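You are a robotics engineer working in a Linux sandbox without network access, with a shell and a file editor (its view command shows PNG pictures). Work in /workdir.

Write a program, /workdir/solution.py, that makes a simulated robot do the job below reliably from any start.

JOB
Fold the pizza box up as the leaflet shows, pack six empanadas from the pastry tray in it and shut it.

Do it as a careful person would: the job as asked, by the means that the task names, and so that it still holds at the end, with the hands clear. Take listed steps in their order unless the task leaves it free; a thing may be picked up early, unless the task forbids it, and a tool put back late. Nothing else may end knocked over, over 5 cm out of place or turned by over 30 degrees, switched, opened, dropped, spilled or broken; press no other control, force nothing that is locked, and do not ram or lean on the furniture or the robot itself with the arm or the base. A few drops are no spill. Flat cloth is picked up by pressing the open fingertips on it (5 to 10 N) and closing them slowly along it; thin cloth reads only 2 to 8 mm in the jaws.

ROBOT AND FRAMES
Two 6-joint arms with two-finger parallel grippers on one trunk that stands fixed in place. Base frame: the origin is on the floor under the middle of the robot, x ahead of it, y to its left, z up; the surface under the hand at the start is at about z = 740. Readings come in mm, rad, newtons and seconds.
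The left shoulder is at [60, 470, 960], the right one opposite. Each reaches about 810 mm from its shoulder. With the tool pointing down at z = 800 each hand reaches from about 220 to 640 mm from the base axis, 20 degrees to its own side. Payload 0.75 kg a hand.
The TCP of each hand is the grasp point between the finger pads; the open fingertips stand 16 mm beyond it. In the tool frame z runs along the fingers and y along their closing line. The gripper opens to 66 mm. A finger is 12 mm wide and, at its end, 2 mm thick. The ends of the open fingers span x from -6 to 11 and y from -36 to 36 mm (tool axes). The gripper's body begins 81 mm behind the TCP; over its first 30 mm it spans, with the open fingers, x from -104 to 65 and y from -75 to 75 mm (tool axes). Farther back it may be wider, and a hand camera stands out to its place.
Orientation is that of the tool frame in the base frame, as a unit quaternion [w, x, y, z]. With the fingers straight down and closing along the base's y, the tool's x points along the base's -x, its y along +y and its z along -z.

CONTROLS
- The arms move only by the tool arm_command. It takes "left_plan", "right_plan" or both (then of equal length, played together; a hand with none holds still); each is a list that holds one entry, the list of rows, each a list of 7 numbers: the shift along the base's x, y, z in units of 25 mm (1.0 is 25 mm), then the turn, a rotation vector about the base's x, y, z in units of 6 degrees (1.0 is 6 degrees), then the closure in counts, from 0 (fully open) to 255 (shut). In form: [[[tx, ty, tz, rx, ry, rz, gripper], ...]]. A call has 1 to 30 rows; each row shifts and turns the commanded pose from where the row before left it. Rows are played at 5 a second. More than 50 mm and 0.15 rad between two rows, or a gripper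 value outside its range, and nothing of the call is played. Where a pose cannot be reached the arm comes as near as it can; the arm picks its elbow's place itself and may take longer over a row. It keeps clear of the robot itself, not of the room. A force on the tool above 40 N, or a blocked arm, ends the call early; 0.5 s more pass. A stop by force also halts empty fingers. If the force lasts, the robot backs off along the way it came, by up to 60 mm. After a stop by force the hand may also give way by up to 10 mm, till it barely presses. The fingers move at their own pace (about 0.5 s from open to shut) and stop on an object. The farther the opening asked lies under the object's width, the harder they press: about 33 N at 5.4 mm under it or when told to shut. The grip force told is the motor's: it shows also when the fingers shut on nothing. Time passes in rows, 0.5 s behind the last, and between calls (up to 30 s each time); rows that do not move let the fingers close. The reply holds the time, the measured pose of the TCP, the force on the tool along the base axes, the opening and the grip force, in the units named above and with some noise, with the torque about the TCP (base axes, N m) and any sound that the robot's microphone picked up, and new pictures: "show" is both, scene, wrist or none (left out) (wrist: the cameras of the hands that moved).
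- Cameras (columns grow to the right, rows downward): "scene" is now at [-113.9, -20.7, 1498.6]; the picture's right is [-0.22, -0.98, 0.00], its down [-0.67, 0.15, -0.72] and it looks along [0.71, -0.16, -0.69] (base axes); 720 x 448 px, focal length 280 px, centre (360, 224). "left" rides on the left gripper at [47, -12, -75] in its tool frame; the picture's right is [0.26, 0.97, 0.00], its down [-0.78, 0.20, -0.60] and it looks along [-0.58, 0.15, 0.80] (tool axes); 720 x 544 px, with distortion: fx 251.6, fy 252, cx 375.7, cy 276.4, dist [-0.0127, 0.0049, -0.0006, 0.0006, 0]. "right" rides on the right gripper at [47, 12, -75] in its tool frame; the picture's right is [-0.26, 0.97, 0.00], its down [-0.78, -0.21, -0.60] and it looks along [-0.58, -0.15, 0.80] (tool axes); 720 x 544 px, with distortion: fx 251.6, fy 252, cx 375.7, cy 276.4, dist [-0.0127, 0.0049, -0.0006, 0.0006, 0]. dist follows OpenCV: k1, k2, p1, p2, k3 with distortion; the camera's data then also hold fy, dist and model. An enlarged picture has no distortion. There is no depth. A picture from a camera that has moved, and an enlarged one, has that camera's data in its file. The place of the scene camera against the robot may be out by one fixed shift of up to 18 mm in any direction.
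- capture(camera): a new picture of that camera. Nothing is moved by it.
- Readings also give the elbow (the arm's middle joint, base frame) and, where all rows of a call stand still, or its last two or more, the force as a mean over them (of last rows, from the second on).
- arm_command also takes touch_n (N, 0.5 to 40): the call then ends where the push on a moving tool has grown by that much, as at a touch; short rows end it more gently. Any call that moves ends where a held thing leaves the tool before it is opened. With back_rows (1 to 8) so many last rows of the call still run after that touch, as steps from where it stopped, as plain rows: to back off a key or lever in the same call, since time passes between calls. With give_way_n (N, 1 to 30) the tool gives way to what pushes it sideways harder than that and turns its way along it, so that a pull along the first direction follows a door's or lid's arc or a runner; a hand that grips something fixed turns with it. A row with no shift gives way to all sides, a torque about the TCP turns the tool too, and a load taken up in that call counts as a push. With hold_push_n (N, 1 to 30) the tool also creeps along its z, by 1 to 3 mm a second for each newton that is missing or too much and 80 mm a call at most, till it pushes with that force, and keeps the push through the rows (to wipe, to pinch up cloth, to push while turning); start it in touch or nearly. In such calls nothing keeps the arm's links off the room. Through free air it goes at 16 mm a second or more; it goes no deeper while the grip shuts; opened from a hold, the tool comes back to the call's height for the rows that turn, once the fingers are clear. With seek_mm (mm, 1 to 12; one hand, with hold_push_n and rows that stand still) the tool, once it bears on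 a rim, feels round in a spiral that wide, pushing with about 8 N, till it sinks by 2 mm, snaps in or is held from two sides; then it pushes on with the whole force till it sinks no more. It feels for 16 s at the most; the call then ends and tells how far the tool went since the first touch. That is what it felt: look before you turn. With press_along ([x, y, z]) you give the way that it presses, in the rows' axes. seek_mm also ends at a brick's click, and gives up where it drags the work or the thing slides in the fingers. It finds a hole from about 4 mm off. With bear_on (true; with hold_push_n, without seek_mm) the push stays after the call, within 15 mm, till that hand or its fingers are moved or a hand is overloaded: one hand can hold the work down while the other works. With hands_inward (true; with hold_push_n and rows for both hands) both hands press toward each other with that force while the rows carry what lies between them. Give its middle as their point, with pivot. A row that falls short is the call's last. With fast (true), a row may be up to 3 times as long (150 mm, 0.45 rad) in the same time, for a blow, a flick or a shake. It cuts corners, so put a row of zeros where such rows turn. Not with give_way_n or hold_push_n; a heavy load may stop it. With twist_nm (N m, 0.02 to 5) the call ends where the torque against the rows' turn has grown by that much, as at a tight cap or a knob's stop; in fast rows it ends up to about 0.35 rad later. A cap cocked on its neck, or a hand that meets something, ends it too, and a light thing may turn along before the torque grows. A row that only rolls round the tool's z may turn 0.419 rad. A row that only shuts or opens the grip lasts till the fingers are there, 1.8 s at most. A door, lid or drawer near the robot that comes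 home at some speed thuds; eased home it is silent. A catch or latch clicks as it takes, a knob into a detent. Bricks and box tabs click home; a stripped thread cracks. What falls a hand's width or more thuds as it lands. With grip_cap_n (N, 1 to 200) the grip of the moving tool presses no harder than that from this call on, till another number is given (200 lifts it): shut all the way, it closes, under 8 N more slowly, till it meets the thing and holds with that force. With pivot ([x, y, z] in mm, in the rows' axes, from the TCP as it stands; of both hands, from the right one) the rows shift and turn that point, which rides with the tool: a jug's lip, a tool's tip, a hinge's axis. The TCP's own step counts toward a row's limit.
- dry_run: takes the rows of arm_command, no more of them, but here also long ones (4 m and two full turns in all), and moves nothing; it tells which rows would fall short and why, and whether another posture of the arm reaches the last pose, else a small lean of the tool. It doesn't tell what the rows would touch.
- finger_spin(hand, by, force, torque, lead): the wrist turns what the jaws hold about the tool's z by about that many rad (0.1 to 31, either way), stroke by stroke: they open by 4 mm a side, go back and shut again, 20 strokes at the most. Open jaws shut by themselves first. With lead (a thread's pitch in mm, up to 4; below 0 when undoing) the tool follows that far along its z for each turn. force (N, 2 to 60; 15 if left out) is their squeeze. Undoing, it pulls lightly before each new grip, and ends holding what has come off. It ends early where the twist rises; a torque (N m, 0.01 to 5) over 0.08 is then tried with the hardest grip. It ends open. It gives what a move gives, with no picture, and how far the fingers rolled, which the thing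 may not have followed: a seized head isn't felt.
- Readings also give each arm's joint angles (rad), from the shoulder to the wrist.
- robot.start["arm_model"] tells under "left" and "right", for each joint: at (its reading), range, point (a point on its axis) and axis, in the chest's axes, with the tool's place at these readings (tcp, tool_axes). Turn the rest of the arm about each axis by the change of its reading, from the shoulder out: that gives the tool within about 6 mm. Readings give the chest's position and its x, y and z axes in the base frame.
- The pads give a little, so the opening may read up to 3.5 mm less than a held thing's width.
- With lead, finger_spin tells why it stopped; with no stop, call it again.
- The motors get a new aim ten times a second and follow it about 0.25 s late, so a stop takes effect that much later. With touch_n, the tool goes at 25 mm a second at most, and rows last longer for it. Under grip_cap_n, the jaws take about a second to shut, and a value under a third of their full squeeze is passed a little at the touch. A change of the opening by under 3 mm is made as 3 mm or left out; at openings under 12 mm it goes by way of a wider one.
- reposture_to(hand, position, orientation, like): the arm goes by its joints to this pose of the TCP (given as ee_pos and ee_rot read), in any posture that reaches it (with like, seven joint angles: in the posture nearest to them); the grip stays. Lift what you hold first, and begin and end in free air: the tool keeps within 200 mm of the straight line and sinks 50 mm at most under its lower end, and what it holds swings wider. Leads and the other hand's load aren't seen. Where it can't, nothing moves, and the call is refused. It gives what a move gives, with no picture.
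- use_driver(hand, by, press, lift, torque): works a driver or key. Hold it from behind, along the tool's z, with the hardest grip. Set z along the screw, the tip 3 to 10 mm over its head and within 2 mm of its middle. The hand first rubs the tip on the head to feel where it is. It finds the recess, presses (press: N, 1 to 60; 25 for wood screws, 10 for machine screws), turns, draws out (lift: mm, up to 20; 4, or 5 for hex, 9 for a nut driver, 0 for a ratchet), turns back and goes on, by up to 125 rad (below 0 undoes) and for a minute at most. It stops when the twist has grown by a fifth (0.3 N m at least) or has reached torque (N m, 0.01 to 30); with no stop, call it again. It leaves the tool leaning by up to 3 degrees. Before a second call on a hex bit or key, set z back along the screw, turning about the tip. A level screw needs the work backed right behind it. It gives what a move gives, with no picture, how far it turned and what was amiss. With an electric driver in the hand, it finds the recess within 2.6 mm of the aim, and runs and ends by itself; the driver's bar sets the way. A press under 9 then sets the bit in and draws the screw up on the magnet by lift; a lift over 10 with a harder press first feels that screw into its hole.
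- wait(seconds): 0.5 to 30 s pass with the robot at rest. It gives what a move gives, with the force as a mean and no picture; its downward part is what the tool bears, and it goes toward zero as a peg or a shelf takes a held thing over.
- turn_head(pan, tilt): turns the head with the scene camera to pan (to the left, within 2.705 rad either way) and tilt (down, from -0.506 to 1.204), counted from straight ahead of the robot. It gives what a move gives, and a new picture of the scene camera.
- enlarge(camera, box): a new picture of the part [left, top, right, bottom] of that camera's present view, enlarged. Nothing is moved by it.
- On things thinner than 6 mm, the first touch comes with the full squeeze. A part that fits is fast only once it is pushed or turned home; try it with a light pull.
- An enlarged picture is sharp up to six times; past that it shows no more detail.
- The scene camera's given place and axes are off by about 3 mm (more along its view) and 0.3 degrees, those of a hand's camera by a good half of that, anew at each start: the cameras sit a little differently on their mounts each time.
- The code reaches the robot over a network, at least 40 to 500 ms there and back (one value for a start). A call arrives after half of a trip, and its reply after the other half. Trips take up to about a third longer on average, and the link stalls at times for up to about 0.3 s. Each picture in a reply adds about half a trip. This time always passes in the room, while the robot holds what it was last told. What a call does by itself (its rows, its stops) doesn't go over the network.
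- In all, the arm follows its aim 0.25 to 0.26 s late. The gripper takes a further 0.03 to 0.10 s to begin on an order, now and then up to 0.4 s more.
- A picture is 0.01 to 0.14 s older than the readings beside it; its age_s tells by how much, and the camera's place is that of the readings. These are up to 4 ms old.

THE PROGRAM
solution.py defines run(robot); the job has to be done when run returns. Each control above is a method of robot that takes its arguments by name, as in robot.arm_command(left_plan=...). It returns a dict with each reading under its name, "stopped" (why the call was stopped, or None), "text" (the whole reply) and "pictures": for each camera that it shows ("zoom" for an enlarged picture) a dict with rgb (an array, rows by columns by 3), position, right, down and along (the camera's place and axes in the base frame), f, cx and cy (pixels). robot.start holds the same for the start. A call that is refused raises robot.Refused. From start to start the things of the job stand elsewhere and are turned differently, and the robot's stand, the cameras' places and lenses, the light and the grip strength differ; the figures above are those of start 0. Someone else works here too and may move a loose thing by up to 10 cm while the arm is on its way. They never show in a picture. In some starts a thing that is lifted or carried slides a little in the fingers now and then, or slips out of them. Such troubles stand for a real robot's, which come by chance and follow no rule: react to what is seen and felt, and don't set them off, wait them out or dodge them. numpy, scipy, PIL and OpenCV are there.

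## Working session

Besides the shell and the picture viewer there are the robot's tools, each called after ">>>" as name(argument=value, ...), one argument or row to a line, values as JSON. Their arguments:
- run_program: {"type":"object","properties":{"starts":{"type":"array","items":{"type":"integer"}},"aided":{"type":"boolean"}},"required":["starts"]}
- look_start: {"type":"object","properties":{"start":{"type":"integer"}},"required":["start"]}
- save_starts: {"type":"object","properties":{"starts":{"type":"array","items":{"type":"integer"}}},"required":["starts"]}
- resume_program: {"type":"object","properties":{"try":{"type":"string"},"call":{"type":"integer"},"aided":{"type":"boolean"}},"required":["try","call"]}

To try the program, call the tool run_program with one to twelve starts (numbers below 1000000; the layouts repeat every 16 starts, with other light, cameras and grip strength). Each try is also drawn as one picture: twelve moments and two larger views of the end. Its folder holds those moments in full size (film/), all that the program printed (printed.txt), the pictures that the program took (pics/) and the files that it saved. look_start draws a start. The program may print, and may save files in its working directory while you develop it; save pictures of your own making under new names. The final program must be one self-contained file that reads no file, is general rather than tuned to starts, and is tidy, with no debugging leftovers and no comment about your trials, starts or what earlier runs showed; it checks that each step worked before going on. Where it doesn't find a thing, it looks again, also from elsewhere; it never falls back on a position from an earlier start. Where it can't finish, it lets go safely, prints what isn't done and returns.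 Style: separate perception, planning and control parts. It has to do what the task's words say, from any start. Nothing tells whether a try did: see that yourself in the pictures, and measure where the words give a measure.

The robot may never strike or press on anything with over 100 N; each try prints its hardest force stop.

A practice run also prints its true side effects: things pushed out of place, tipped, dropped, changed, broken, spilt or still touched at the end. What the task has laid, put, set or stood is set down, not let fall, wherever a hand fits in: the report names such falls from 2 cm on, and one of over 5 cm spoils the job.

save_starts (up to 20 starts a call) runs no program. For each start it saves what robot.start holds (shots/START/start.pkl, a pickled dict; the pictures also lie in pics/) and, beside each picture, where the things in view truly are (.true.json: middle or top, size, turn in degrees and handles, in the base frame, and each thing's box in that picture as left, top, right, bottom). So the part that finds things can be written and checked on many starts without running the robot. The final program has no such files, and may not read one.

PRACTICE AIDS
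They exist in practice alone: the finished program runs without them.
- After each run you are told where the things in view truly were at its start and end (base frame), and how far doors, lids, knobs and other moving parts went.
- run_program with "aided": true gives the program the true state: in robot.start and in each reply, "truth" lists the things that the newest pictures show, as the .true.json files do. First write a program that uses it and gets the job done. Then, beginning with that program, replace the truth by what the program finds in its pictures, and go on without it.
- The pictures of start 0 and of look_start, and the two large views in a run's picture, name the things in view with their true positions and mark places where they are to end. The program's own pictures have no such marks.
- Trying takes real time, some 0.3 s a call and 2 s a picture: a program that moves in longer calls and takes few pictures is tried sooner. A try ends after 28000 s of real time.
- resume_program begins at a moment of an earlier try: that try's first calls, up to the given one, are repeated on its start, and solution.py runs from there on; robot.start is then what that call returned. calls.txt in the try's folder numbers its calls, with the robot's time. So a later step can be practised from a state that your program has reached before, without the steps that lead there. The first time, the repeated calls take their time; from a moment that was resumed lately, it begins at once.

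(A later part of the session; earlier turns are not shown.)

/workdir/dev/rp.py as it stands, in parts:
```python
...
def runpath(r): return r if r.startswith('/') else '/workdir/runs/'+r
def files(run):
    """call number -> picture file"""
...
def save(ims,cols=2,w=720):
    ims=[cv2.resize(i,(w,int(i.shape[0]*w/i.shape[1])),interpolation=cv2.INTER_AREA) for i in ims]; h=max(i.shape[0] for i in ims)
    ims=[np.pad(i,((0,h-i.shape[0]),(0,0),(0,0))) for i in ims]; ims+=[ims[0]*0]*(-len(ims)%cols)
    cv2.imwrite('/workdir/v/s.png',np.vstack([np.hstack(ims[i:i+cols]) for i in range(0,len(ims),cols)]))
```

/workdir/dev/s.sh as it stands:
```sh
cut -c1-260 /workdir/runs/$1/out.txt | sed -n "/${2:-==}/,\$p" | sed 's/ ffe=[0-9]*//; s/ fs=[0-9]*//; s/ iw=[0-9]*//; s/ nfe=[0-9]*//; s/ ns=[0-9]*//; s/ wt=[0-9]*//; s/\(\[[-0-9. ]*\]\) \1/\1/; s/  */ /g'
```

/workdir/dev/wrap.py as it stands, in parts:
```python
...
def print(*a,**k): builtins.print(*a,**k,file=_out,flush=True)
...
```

```bash
cd /workdir; bash dev/s.sh 100_start57 '^CK3' | cut -c1-190 | tail -22; bash dev/s.sh 100_start59 '^CK6' | grep -E "packed|carry|grip|BLOCK|stop" | cut -c1-75 | uniq | head -70; cd dev; python3 - <<'E'
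from rp import *
log,F=files(runpath('100_start48')); ks=sorted(F)[-3:]; print([(k,F[k].split('/')[-1]) for k in ks])
log,G=files(runpath('100_start59')); k2=[k for k in sorted(G) if 'right' in G[k]][-1]
save([cv2.imread(F[ks[0]]),cv2.imread(G[k2])],2,640)
E
```

```text
== folding the front wall up and over and locking its tabs
 look#429 407,-263,1 e[-6.4 1.9 -0.4] s0.68 w0.64 [-1.5 -1.4 -0.6] fw=-0/0 
 stroke front wall aim 91 sq 10 full False
 look#440 407,-263,1 e[-6.7 1.7 -0.3] s0.64 w0.48 [ 0.7 -2.2 -1.7] fw=23/22 
 stroke front wall aim 91 sq 11 full False
 look#451 404,-272,1 e[-6.4 1.4 -0.1] s0.61 w0.54 [-1.1 0.9 1.9] fw=38/37 
 stroke front wall aim 91 sq 10 full True
 look#462 401,-277,1 e[-6.4 1.5 -0.3] s0.66 w0.63 [ 1.8 -0.5 -1.9] fw=48/50 
 look#464 400,-277,1 e[-6.5 1.5 -0.3] s0.65 
 look#468 401,-261,1 e[-6.7 1.7 -0.4] s0.63 
 placed front wall in 6
 look#472 401,-261,1 e[-6.5 1.6 -0.3] s0.64 w0.67 [-0.5 -0.9 1.1] 
 look#481 401,-260,1 e[-6.2 1.4 -0.4] s0.60 w0.68 [-0.5 -0.9 1.1]/58 
 raised fbe=82 fw=87 nbe=80 [ 406.5 -261.6 1.5]
 look#487 400,-261,1 e[-6.5 1. -0.4] s0.61 fw=91/87/96/3/92/91 
 stop#490 left hand): the arm was blocked; the commanded pose is now the push_inner_wall:1712
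 BLOCKED the left hand was stopped ['attempt:1783', 'g:2090', 'push_inner_wall:1712']
 look#498 358,-219,-19 e[-9.3 2. 0.6] s0.36 
 look#505 359,-219,-20 e[-7.9 1.5 0.3] s0.41 
 look#506 360,-220,-20 e[-7.5 1.3 0.4] s0.42 
FAILED Failure('the box cannot be made out') ['fold_front:1788', 'insist:2100', 'insist:1564', 'look:1481'] fbe=82 fw=51 nbe=80 [ 367. -221. -19.9]
END real 1505 cpu 80
 packed 0 strays 0 loose 6 tray [502.5 119.5]
 grip right 45.2 45.2 lean [ 1.3 20. ]
 carry right [422.1 64. ] True ([(52, -61, 17, 0, 0)], [])
 packed 1 strays 0 loose 5 tray [503.3 120.2]
 grip left 44.5 44.5 lean [ 0.4 -12. ]
 carry left [505.5 62.9] True ([(52, -61, 17, 0, 0)], [[503.0, 115.0]])
 packed 1 strays 0 loose 5 tray [502.3 119.5]
 grip right 44.0 44.0 lean [ 0.2 20. ]
 carry right [418.3 63.1] True ([(52, -61, 17, 0, 0), (-51, -59, 17, 0, 0)]
 packed 2 strays 0 loose 4 tray [502.2 119.4]
 grip left 44.9 44.9 lean [0. 0.]
 carry left [424.2 179.2] True ([(52, -61, 17, 0, 0), (-51, -59, 17, 0, 0)]
 packed 2 strays 0 loose 4 tray [507.1 118.3]
 grip right 44.7 44.7 lean [ 0.1 20. ]
 carry right [414.7 64.7] True ([(52, -63, 17, 0, 0), (-51, -59, 17, 0, 0),
 packed 3 strays 0 loose 3 tray [507.1 118.4]
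 BLOCKED the left hand cannot reach [587. 63. 763.] ['attempt:1946', 'g:209
 packed 3 strays 0 loose 3 tray [506.3 118.8]
 carry left [591.5 58.9] False ([(52, -63, 17, 0, 0), (-51, -59, 17, 0, 0),
 packed 3 strays 0 loose 3 tray [507.1 118.4]
 grip left 34.4 34.4 lean [ 10.2 -34.5]
 carry left [591.9 59.1] False ([(52, -63, 17, 0, 0), (-51, -59, 17, 0, 0),
 packed 3 strays 0 loose 3 tray [507.1 118.4]
 carry left [597.1 59. ] False ([(52, -63, 17, 0, 0), (-51, -59, 17, 0, 0),
 packed 3 strays 0 loose 3 tray [506.6 118.8]
 grip left 44.7 44.7 lean [-0. -0.]
 carry left [510.7 176.4] True ([(52, -63, 17, 0, 0), (-51, -59, 17, 0, 0),
 packed 3 strays 0 loose 3 tray [506.8 118.3]
 grip right 44.5 44.5 lean [-0.1 20. ]
 carry right [420.6 59.7] True ([(52, -63, 17, 0, 0), (-51, -61, 17, 0, 0),
 packed 4 strays 0 loose 2 tray [507.2 118.5]
 grip left 30.8 30.8 lean [ 14.9 -28.2]
 carry left [597.2 59. ] False ([(52, -62, 17, 0, 0), (-51, -61, 17, 0, 0),
 packed 4 strays 0 loose 2 tray [506.7 118.5]
 carry left [603.1 59.8] False ([(52, -62, 17, 0, 0), (-51, -61, 17, 0, 0),
 packed 4 strays 0 loose 2 tray [506.6 118.8]
 carry left [602.9 60. ] False ([(52, -62, 17, 0, 0), (-51, -61, 17, 0, 0),
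 packed 4 strays 0 loose 2 tray [507. 118.6]
 grip left 33.2 33.2 lean [ 16.2 -31.6]
 carry left [603.1 59.8] False ([(52, -62, 17, 0, 0), (-51, -61, 17, 0, 0),
 packed 4 strays 0 loose 2 tray [507.3 118.6]
 carry left [595.1 175.1] False ([(52, -62, 17, 0, 0), (-51, -61, 17, 0, 0)
 packed 4 strays 0 loose 2 tray [507.1 118.5]
 grip left 36.7 36.7 lean [ -0.6 -28. ]
 stop#1237 held bring:1882
 carry left [595. 175.] False ([(52, -62, 17, 0, 0), (-51, -61, 17, 0, 0), 
 packed 4 strays 0 loose 2 tray [507.1 118.5]
 grip left 37.0 37.0 lean [ -0.6 -28. ]
 carry left [596.3 174. ] False ([(52, -62, 17, 0, 0), (-51, -61, 17, 0, 0)
 packed 4 strays 0 loose 2 tray [507.3 118.5]
 grip left 0.0 0.0 lean [ 2.1 -23.9]
 carry left [600.2 173.1] False ([(52, -62, 17, 0, 0), (-51, -61, 17, 0, 0)
 packed 4 strays 0 loose 2 tray [507.8 118.4]
 grip left 44.0 44.0 lean [0. 0.]
 carry left [515.8 166. ] True ([(52, -62, 17, 0, 0), (-51, -61, 17, 0, 0),
 packed 4 strays 0 loose 2 tray [507.8 118.5]
 carry right [419.8 62.4] False ([(52, -62, 17, 0, 0), (-51, -61, 17, 0, 0)
 packed 4 strays 0 loose 2 tray [507.9 118.5]
 grip right 44.7 44.7 lean [ 0.6 20. ]
 carry right [420. 62.6] True ([(51, -64, 17, 0, 0), (-52, -61, 17, 0, 0), 
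 packed 5 strays 0 loose 1 tray [508.1 118.6]
 grip left 35.8 35.8 lean [ 18.1 -30.4]
 carry left [609.5 61.7] False ([(51, -64, 17, 0, 0), (-52, -61, 17, 0, 0),
 packed 5 strays 0 loose 1 tray [508.1 118.5]
 carry left [613.2 65.2] False ([(51, -64, 17, 0, 0), (-52, -61, 17, 0, 0),
 packed 5 strays 0 loose 1 tray [508.1 118.5]
 grip left 39.3 39.3 lean [ 19. -29.8]
 carry left [612.2 60.1] False ([(51, -64, 17, 0, 0), (-52, -61, 17, 0, 0),
 packed 5 strays 0 loose 1 tray [507.9 118.5]
 carry left [612.2 61. ] False ([(51, -64, 17, 0, 0), (-52, -61, 17, 0, 0),
[(40, '051_zoom.png'), (41, '052_zoom.png'), (42, '053_scene.png')]
```

View /workdir/v/s.png

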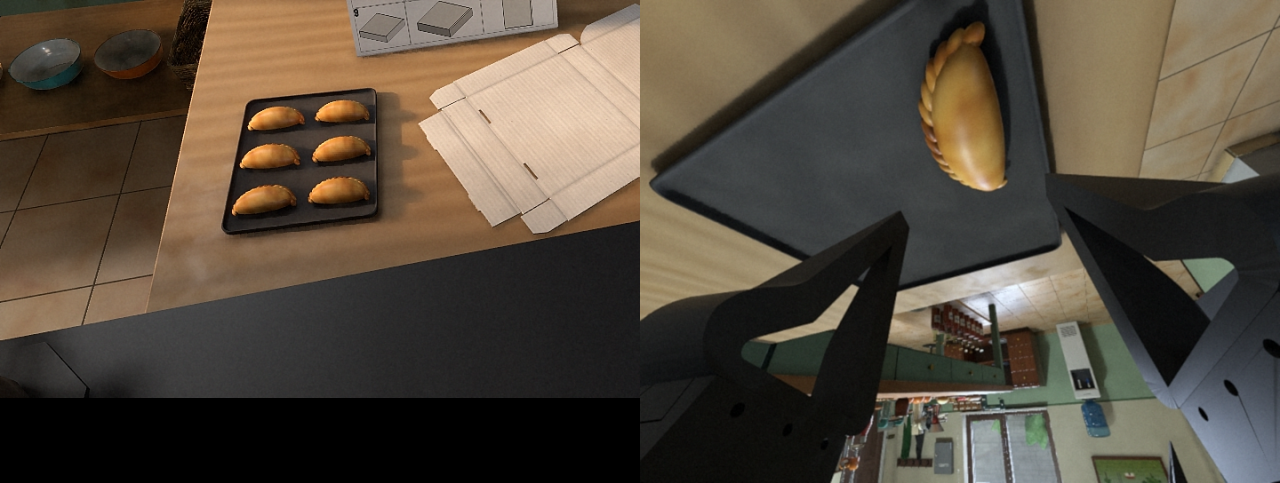

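```bash
cd /workdir && wc -l src/*.py && cat src/40_things.py
```

```text
   76 src/10_geometry.py
  134 src/20_box.py
  263 src/30_view.py
  114 src/40_things.py
   65 src/45_eyes.py
  346 src/50_arm.py
  424 src/60_plan.py
  608 src/70_job.py
 2030 total
Empanada = namedtuple("Empanada", "centre yaw floor", defaults=(TABLE + 4,))


def patches(mask, grid, trim):
    """Outlines (x, y) of the patches of a mask over a table grid, less parts thinner than trim."""
    pitch = grid[0, 1, 0] - grid[0, 0, 0]
    disc = cv2.getStructuringElement(cv2.MORPH_ELLIPSE, (int(trim / pitch) | 1,) * 2)
    mask = cv2.morphologyEx(mask.astype(np.uint8), cv2.MORPH_OPEN, disc)
    outlines, links = cv2.findContours(mask, cv2.RETR_CCOMP, cv2.CHAIN_APPROX_NONE)
    return [(grid[0, 0, :2] + pitch * outline[:, 0]).astype(np.float32)
            for i, outline in enumerate(outlines) if links[0, i, 3] < 0]


def core_chroma(view, place):
    """What a view shows where the middle part of an empanada would be at this place."""
    spots = np.array(list(itertools.product(np.linspace(-30, 30, 13), np.linspace(-12, 12, 7), [12])))
    return view.sample(view.chroma,
                       view.project(np.r_[place.centre, place.floor] + spots @ rz(place.yaw).T))


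def colour_depth(view, place):
    return np.percentile(core_chroma(view, place), 25)


def find_empanadas(view, centre, half):
    """Empanadas in a square of the table, whether they lie on the tray, on card or on wood."""
    grid = table_grid(centre, half, 1.5, TABLE + 14)
    pixels = view.project(grid)
    chroma = view.sample(view.chroma, pixels)
    lit = view.sample(view.bright, pixels) > 0.25
    found = []
    for limit in (WARM, -0.45, -0.6, -0.7, -0.8):
        mask = binary_fill_holes((chroma < limit) & lit) if limit < WARM else (chroma < limit) & lit
        for outline in patches(mask, grid, 13):
            hull = cv2.convexHull(outline)
            m = cv2.moments(hull)
            if not 1700 < m["m00"] < 6000 or cv2.contourArea(outline) < 0.8 * m["m00"]:
                continue
            yaw = np.degrees(np.arctan2(2 * m["mu11"], m["mu20"] - m["mu02"])) / 2
            axes = rz(yaw)[:2, :2]
            low, high = (outline @ axes).min(axis=0), (outline @ axes).max(axis=0)
            length, width = high - low
            middle = axes @ (low + high) / 2
            deep = np.percentile(view.sample(view.chroma, view.project(
                np.c_[0.75 * outline + 0.25 * middle, np.full(len(outline), TABLE + 14)])), 25)
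            if (72 < length < 118 and 26 < width < min(68, length / 1.4) and deep < -0.62
                    and all(norm(middle - other.centre) > 30 for other in found)):
                found.append(Empanada(middle, float(yaw)))
    return found


def beside_box(box, view, grid):
    """The cells of a table grid that the box does not hide from the view."""
    mask, pitch = np.ones(grid.shape[:2], np.uint8), grid[0, 1, 0] - grid[0, 0, 0]
    for outline in box.outlines():
        cells = ((view.onto(outline, grid[0, 0, 2]) - grid[0, 0])[:, :2] / pitch).astype(np.int32)
        cv2.polylines(cv2.fillPoly(mask, [cells], 0), [cells], True, 0, 5)
    return mask > 0


def find_tray(view, box):
    """Outline (x, y) of the dark, oblong patch with the most empanadas on it, or None."""
    grid = table_grid((480, 100), 450, 3.0, TABLE + 8)
    pixels = view.project(grid)
    dark = (view.sample(view.bright, pixels, 1) < 0.55) & (view.sample(view.chroma, pixels) > WARM)
    dark &= (grid[..., 0] > PLATE_SHADOW) & beside_box(box, view, grid)
    empanadas = find_empanadas(view, (480, 100), 450)
    best = (0, None)
    for outline in patches(dark, grid, 4):
        corners = cv2.boxPoints(cv2.minAreaRect(outline))
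        count = sum(cv2.pointPolygonTest(corners, tuple(e.centre), False) > 0 for e in empanadas)
        if 30000 < cv2.contourArea(corners) < 85000 and count > best[0]:
            best = (count, corners)
    return best[1]


def find_room(view, box):
    """How far from the robot the table is free of white things such as the leaflet's stand."""
    grid = table_grid((700, -280), 330, 3.0, TABLE)
    pixels = view.project(grid)
    white = (view.sample(view.bright, pixels) > 0.6) & (view.sample(view.chroma, pixels) > WARM)
    white &= beside_box(box, view, grid)
    return min([outline[:, 0].min() for outline in patches(white, grid, 15)
                if cv2.contourArea(outline) > 2500], default=np.inf)


def in_box(box, empanada):
    return (abs(box.local(np.r_[empanada.centre, TABLE])[:2]) < [SIDE_X, WALL_Y]).all()


def find_boxed(view, box):
    return [e._replace(floor=TABLE + CARD) for e in find_empanadas(view, box.origin[:2], 180)
            if in_box(box, e)]


def find_loose(view, box, tray):
    """The empanadas on the tray, then any that lie beside it or on the way to the box."""
    on_tray, beside = [], []
    wood = np.median(view.chroma[view.chroma < WARM].tolist() or [WARM])
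    for empanada in find_empanadas(view, tray.mean(axis=0), 450):
        outside = -cv2.pointPolygonTest(tray, tuple(empanada.centre), True)
        near = outside < 130 or norm(empanada.centre - box.origin[:2]) < 260
        if outside < 10:
            on_tray.append(empanada)
        elif near and not in_box(box, empanada) and colour_depth(view, empanada) < wood - 0.32:
            beside.append(empanada._replace(floor=TABLE))
    return on_tray + sorted(beside, key=lambda e: norm(e.centre - box.origin[:2]))


def covered(view, place):
    """Share of the middle of a place in the box in which the view shows pastry and not card."""
    return np.mean(core_chroma(view, place) < WARM)
```

```bash
cd /workdir && cat src/45_eyes.py && cat src/30_view.py
```

```text
TRAY_SIDE = np.array([[x, y, TABLE] for x in (230, 680) for y in (-170, 400)])
FAR_SIDE_OF_TABLE = np.array([[x, y, TABLE] for x in (450, 900) for y in (-620, 60)])


class SceneCamera:
    """The head's camera, with what has been found out about where it really is."""

    def __init__(self, link):
        self.link, self.error, self.whole = link, np.zeros(6), None

    def turn(self, pan, tilt):
        self.whole = View(self.link.call("turn_head", pan=pan, tilt=tilt)["pictures"]["scene"], True)
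        return self.whole.moved(self.error)

    def enlarge(self, points, margin):
        """A new, enlarged picture of these points with a margin of table around them."""
        around = np.vstack([points + [x, y, 0] for x in (-margin, margin) for y in (-margin, margin)])
        pixels = self.whole.moved(self.error).project(around)
        size = np.array(self.whole.tone.shape[::-1])
        extent = size * np.clip((np.ptp(pixels, axis=0) / size).max(), 1 / 6, 1)
        corner = np.clip((pixels.min(axis=0) + pixels.max(axis=0) - extent) / 2, 0, size - extent)
        box = np.r_[corner, corner + extent].astype(int).tolist()
        picture = self.link.call("enlarge", camera="scene", box=box)["pictures"]["zoom"]
        return View(picture, True).moved(self.error)

    def show(self, box):
        return self.enlarge(np.vstack(box.outlines()), 45)

    def calibrate(self, box):
        """Takes the camera's height and tilt from the known size of the blank."""
        view = self.show(box)
        box, (seen,) = fit(box, [view], PLACE, [(10, 0.3)], (10, 5, 3, 2, 2))
        self.error += np.r_[seen.position - view.position,
                            np.degrees(rotvec(seen.axes @ view.axes.T))]
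        return box


def align(box, view, doubt):
    """A hand's view, with its camera put where the box's edges show it to be."""
    if doubt > 1.5:
        seen = slide(box, view, 48, 8, pitch=3.0)[0]
        turn = np.array([0, 0, box["yaw"] - seen["yaw"]])
        place = box.origin + rz(turn[2]) @ (view.position - seen.origin)
        view = view.moved(np.r_[place - view.position, turn])
    reaches = (24, 16, 8, 4) if doubt > 1.5 else (12, 6, 3)
    return fit(box, [view], [], [(2.5 * doubt, 0.6 * doubt)], reaches)[1][0]


def track(box, scene, wrist, folds):
    """The box as the views show it now, and the hand's view (if any) with its camera put right.

    folds is a list of dicts; each gives the angles to be tried together for one or two creases.
    """
    box = locate(box, scene, 120, 30)
    views = [scene] + ([align(box, wrist, 1)] if wrist else [])
    for angles in folds:
        box = likeliest(box, views, [dict(zip(angles, values))
                                     for values in itertools.product(*angles.values())])
    if wrist and folds:
        views[1] = align(box, wrist, 1)
    names = PLACE + list({name: 0 for angles in folds for name in angles})
    box, views = fit(box, views, names, [None, (2.0, 0.5)][:len(views)], (4, 2, 2))
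    return box, views[1] if wrist else None


# =============================================================================
# Perception
# =============================================================================

PLATE_SHADOW = 240.0    # the robot's own plate hides the table nearer than this from its head
PLACE = ["x", "y", "yaw"]
STEP = 0.16             # least fall in tone across the card's edge
WARM = -0.24            # chroma under which a pixel is wood or pastry, not card, tray or robot
ROBOT_CHROMA = ((0.15, 0.25, 0.33, 0.5, 0.55), (-0.36, -0.13, -0.02, 0.03, 1))  # least, by brightness


class View:
    """A picture with its camera. Its tone is high on white card, low on wood and cut edges."""

    def __init__(self, picture, fixed=False):
        self.fixed = fixed
        self.position = np.array(picture["position"], float)
        self.axes = np.array([picture[name] for name in ("right", "down", "along")], float).T
        self.focal = np.array([picture["f"], picture.get("fy", picture["f"])], float)
        self.centre = np.array([picture["cx"], picture["cy"]], float)
        self.dist = np.array(picture.get("dist", np.zeros(5)), float)
        rgb = cv2.GaussianBlur(picture["rgb"].astype(np.float32), (0, 0), 0.6)
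        red, blue = np.log(rgb[..., 0] + 8), np.log(rgb[..., 2] + 8)
        self.chroma = blue - red
        self.tone = blue - 0.6 * red
        self.bright = rgb.max(axis=2) / np.percentile(rgb.max(axis=2), 92)
        square = np.ones((7, 7), np.uint8)
        white = np.median(self.chroma[(self.bright > 0.8) & (self.chroma > WARM)].tolist() or [0])
        grey = cv2.blur(self.chroma, (5, 5)) - white > np.interp(self.bright, *ROBOT_CHROMA)
        robot = cv2.morphologyEx(grey.astype(np.uint8), cv2.MORPH_OPEN, square)
        self.hidden = cv2.dilate(robot, square)

    def moved(self, error):
        """The same picture, from a camera shifted by error[:3] and turned by error[3:]."""
        view = copy.copy(self)
        view.position = self.position + error[:3]
        view.axes = rotation(np.radians(error[3:])) @ self.axes
        return view

    def project(self, points):
        local = (points - self.position) @ self.axes
        x, y = np.moveaxis(local[..., :2] / np.maximum(local[..., 2:], 1e-3), -1, 0)
        k1, k2, p1, p2, _ = self.dist
        r2 = np.minimum(x * x + y * y, 5.0)
        gain = 1 + k1 * r2 + k2 * r2 * r2
        return self.centre + self.focal * np.stack(
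            [x * gain + 2 * p1 * x * y + p2 * (r2 + 2 * x * x),
             y * gain + 2 * p2 * x * y + p1 * (r2 + 2 * y * y)], axis=-1)

    def onto(self, points, z):
        """Where the lines of sight through these points meet the level z."""
        rays = points - self.position
        return self.position + rays * (z - self.position[2]) / np.minimum(rays[..., 2:], -1e-3)

    def shows(self, points):
        """Which points lie in the picture, clear of the robot's dark parts."""
        clear = self.sample(self.hidden, self.project(points), 1, 0) == 0
        clear &= (points - self.position) @ self.axes[:, 2] > 30
        return clear & (self.onto(points, TABLE)[..., 0] > PLATE_SHADOW) if self.fixed else clear

    def sample(self, image, pixels, outside=0.0, order=1):
        return map_coordinates(image, [pixels[..., 1], pixels[..., 0]], order=order, cval=outside)


def outward(mapping, points, along, out):
    """Outward normals of edges in a plane image of them, and how that image scales across them."""
    spot = mapping(points)
    tangent = mapping(points + 0.5 * along) - spot
    normal = np.c_[tangent[:, 1], -tangent[:, 0]] / (norm(tangent, axis=1)[:, None] + 1e-9)
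    scale = 2 * np.sum((mapping(points + 0.5 * out) - spot) * normal, axis=1)
    return normal * np.sign(scale)[:, None], abs(scale) + 1e-9


def table_grid(centre, half, pitch, z):
    """Level grid of points; rows run along y and columns along x."""
    steps = pitch * np.arange(-int(half / pitch), int(half / pitch) + 1)
    x, y = np.meshgrid(centre[0] + steps, centre[1] + steps)
    return np.stack([x, y, np.full(x.shape, z)], axis=-1)


class Edges:
    """The points at which a view should show white card ending: against the table, or at
    either rim of one of its brown cut edges."""

    def __init__(self, box, view, clear=2.5):
        frames = box.frames()
        parts = []
        for i, ((name, p), (turn, shift)) in enumerate(zip(PANELS.items(), frames)):
            if box.encloses(name):
                continue
            rays = (view.position - shift) @ turn - np.c_[p.points, np.full(len(p.cut), CARD / 2)]
            size, facing = norm(rays, axis=1), np.sign(rays[:, 2:])
            width = CARD * np.sum(rays[:, :2] * p.normals, axis=1) / size ** 2 * view.focal[0]
            band, face = p.cut & (width > 1.2), abs(rays[:, 2]) / size > 0.15
            out, across = p.normals @ turn[:, :2].T, facing * turn[:, 2]
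            near, far = (np.c_[p.points, CARD / 2 * (1 + side * facing)] for side in (1, -1))
            for flat, way, chosen, behind in (
                    (near, out, face & ~band, -1), (near, -across, face & band, 0),
                    (near, -across, band & ~face, 1), (far, across, band, 1)):
                parts.append(np.c_[np.tile([i, behind], (len(flat), 1)), flat, way,
                                   np.cross(out, turn[:, 2])][chosen])
        parts = np.vstack(parts)
        self.view, self.panel, behind = view, parts[:, 0].astype(int), parts[:, 1]
        self.flat, out, along = np.hsplit(parts[:, 2:], 3)
        points = self.points(box)
        normal, scale = outward(view.project, points, along, out)
        beside = points - out * (behind * np.minimum(clear / scale, 25))[:, None]
        backed = np.isfinite(self.cover(beside, frames, view, 0.0))
        keep = (self.cover(points, frames, view, 1.0) > 0.985) & (backed * behind >= 0)
        keep &= (backed | (behind <= 0)) & ((points - view.position) @ view.axes[:, 2] > 30)
        self.unmasked = tuple(part[keep & (behind <= 0)] for part in (points, along, out))
        keep &= view.shows(points)
        self.panel, self.flat = self.panel[keep], self.flat[keep]
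        self.pixels, self.normal = view.project(points[keep]), normal[keep]

    def cover(self, points, frames, view, margin):
        """Share of the way from the camera to each point at which another panel is met."""
        nearest = np.full(len(points), np.inf)
        for i, (p, (turn, shift)) in enumerate(zip(PANELS.values(), frames)):
            eye, rays = (view.position - shift) @ turn, (points - view.position) @ turn
            share = (CARD / 2 - eye[2]) / np.where(rays[:, 2] == 0, 1e-9, rays[:, 2])
            spot = eye[:2] + share[:, None] * rays[:, :2]
            met = (spot @ p.bounds.T < p.limits + margin).all(axis=1) & (share > 0)
            nearest = np.where(met & (self.panel != i), np.minimum(nearest, share), nearest)
        return nearest

    def points(self, box):
        turns, shifts = (np.array(part)[self.panel] for part in zip(*box.frames()))
        return np.einsum("nij,nj->ni", turns, self.flat) + shifts

    def search(self, reach):
        """Offset and strength of the best fall in tone within reach, along each normal."""
        offsets = np.arange(-reach - 1.5, reach + 1.6, 0.5)
        line = self.pixels[:, None] + offsets[:, None] * self.normal[:, None]
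        tone = self.view.sample(self.view.tone, line)
        fall = tone[:, :-4] - tone[:, 4:]
        fall[self.view.sample(self.view.hidden, line, 1, 0)[:, 2:-2] > 0] = 0
        offsets = offsets[2:-2]
        best = 1 + np.argmax((fall * (1 - 0.4 * (offsets / (reach + 1)) ** 2))[:, 1:-1], axis=1)
        before, peak, after = (fall[np.arange(len(best)), best + k] for k in (-1, 0, 1))
        fine = 0.25 * (before - after) / np.minimum(before - 2 * peak + after, -1e-6)
        return offsets[best] + np.clip(fine, -0.5, 0.5), peak * (peak >= np.maximum(before, after))

    def support(self, reach=1.5):
        """For each point, from 0 to 1, how well the picture shows an edge there."""
        return np.clip(self.search(reach)[1] / STEP - 0.5, 0, 1)

    def proof(self, reach):
        """The same, leaving out the edges of mere shade, across which the colour stays."""
        offsets, fall = self.search(reach)
        inside, outside = (self.view.sample(self.view.chroma,
                                            self.pixels + (offsets[:, None] + side) * self.normal)
                           for side in (-1, 1))
        return np.clip(np.minimum(fall, 3.2 * (inside - outside)) / STEP - 0.5, 0, 1)


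def fit(box, views, names, slack, reaches=(12, 6, 3, 2)):
    """Fits the named values of the box, and the views' cameras, to the edges in the pictures.

    slack holds, for each view, None or how far its camera may be out (mm, degrees).
    """
    loose = [i for i, s in enumerate(slack) if s]
    spread = np.hstack([[30.0 if name in PLACE else 3.0 for name in names],
                        *(np.repeat(slack[i], 3) for i in loose)])
    start = np.array([box[name] for name in names])

    def unpack(x):
        errors = dict(zip(loose, x[len(names):].reshape(-1, 6)))
        return (box.changed(dict(zip(names, start + x[:len(names)]))),
                [view.moved(errors[i]) if i in errors else view for i, view in enumerate(views)])

    x = np.zeros(len(spread))
    for reach in reaches:
        trial, cameras = unpack(x)
        edges = [Edges(trial, view, max(2.5, reach / 2)) for view in cameras]
        found = [e.search(reach) for e in edges]

        def misfit(x):
            trial, cameras = unpack(x)
            return np.concatenate([
                (np.sum((view.project(e.points(trial)) - e.pixels) * e.normal, axis=1) - offset)
                [strength > STEP] for view, e, (offset, strength) in zip(cameras, edges, found)])

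        error = misfit(x)
        slope = np.stack([(misfit(x + 0.01 * unit) - error) / 0.01 for unit in np.eye(len(x))], 1)
        step = np.zeros(len(x))
        for width in np.geomspace(reach, max(0.5, reach / 5), 5):
            weight = 0.2 / (1 + ((error + slope @ step) / width) ** 2) / max(0.5, reach / 5) ** 2
            step = -np.linalg.solve(slope.T @ (weight[:, None] * slope) + np.diag(spread ** -2),
                                    slope.T @ (weight * error) + x / spread ** 2)
        x = x + step
    return unpack(x)


def four_ways(vectors):
    """The parts of plane vectors along +x, +y, -x and -y."""
    return np.maximum(np.concatenate([vectors, -vectors], axis=-1), 0)


def slide(box, view, radius, turn, pitch=4.0):
    """The box, slid and turned over the table to where its outline meets the view's edges:
    a few different places, the best one first."""
    level, size = TABLE + CARD, 480.0
    grid = table_grid(box.origin, size + radius, pitch, level)
    tone = view.sample(view.tone, view.project(grid))
    valid = cv2.erode(view.shows(grid).astype(np.uint8), np.ones((3, 3), np.uint8))
    fall = -np.dstack(np.gradient(tone)[::-1]) * valid[..., None]
    fall = cv2.GaussianBlur(four_ways(fall / (norm(fall, axis=2, keepdims=True) + STEP)), (0, 0), 1.2)
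    cells = int(size / pitch)
    peaks = []
    for change in np.arange(-turn, turn + 0.1, 2.0):
        trial = box.changed({"yaw": wrap(box["yaw"] + change)})
        points, along, out = Edges(trial, view).unmasked
        normal, _ = outward(lambda p: view.onto(p, level)[:, :2], points, along, out)
        cell = np.round((view.onto(points, level) - box.origin)[:, :2] / pitch).astype(int)
        inside = (abs(cell) <= cells).all(axis=1)
        stencil = np.zeros((2 * cells + 1, 2 * cells + 1, 4), np.float32)
        np.add.at(stencil, tuple((cell[inside] + cells).T[::-1]), four_ways(normal[inside]))
        match = cv2.matchTemplate(fall.astype(np.float32), stencil, cv2.TM_CCORR)
        for _ in range(5):
            _, score, _, (column, row) = cv2.minMaxLoc(match)
            x, y, _ = grid[row + cells, column + cells]
            peaks.append((score, trial.changed({"x": x, "y": y})))
            cv2.circle(match, (column, row), 3, -1e9, -1)
    places = []
    for _, place in sorted(peaks, key=lambda peak: -peak[0]):
        if all(norm(place.origin - other.origin) > 9 for other in places):
            places.append(place)
    return places[:9]


def drift(before, after):
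    """How far the front or the lid of the box lies from where it lay."""
    return max(norm(after.at(0, y, 0) - before.at(0, y, 0)) for y in (110, -290))


def locate(box, view, radius, turn):
    """The box where a view from the head shows it, up to so far from where it was."""
    def settled(place):
        return fit(place, [view], PLACE, [None], (8, 4, 2))[0]

    places = [settled(box)]
    if agreement(places[0], view) < 0.65 or drift(box, places[0]) > 3:
        places += map(settled, slide(box, view, radius, turn))
    return max(places, key=lambda place: evidence(place, [view]))


def evidence(box, views, reach=2.5):
    """Edge points that the views bear out, less a share of those that they should and do not."""
    return sum(np.sum(Edges(box, view).proof(reach) - 0.35) for view in views)


def likeliest(box, views, choices):
    """The box as it is, or with that one of the choices of values which the views bear out best."""
    return max((box.changed(values) for values in [{}, *choices]), key=lambda b: evidence(b, views))


def agreement(box, view):
    """Share of the box's edges in sight that the view shows; 0 where too few are in sight."""
    support = Edges(box, view).support()
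    return support.mean() if len(support) >= 25 else 0.0
```

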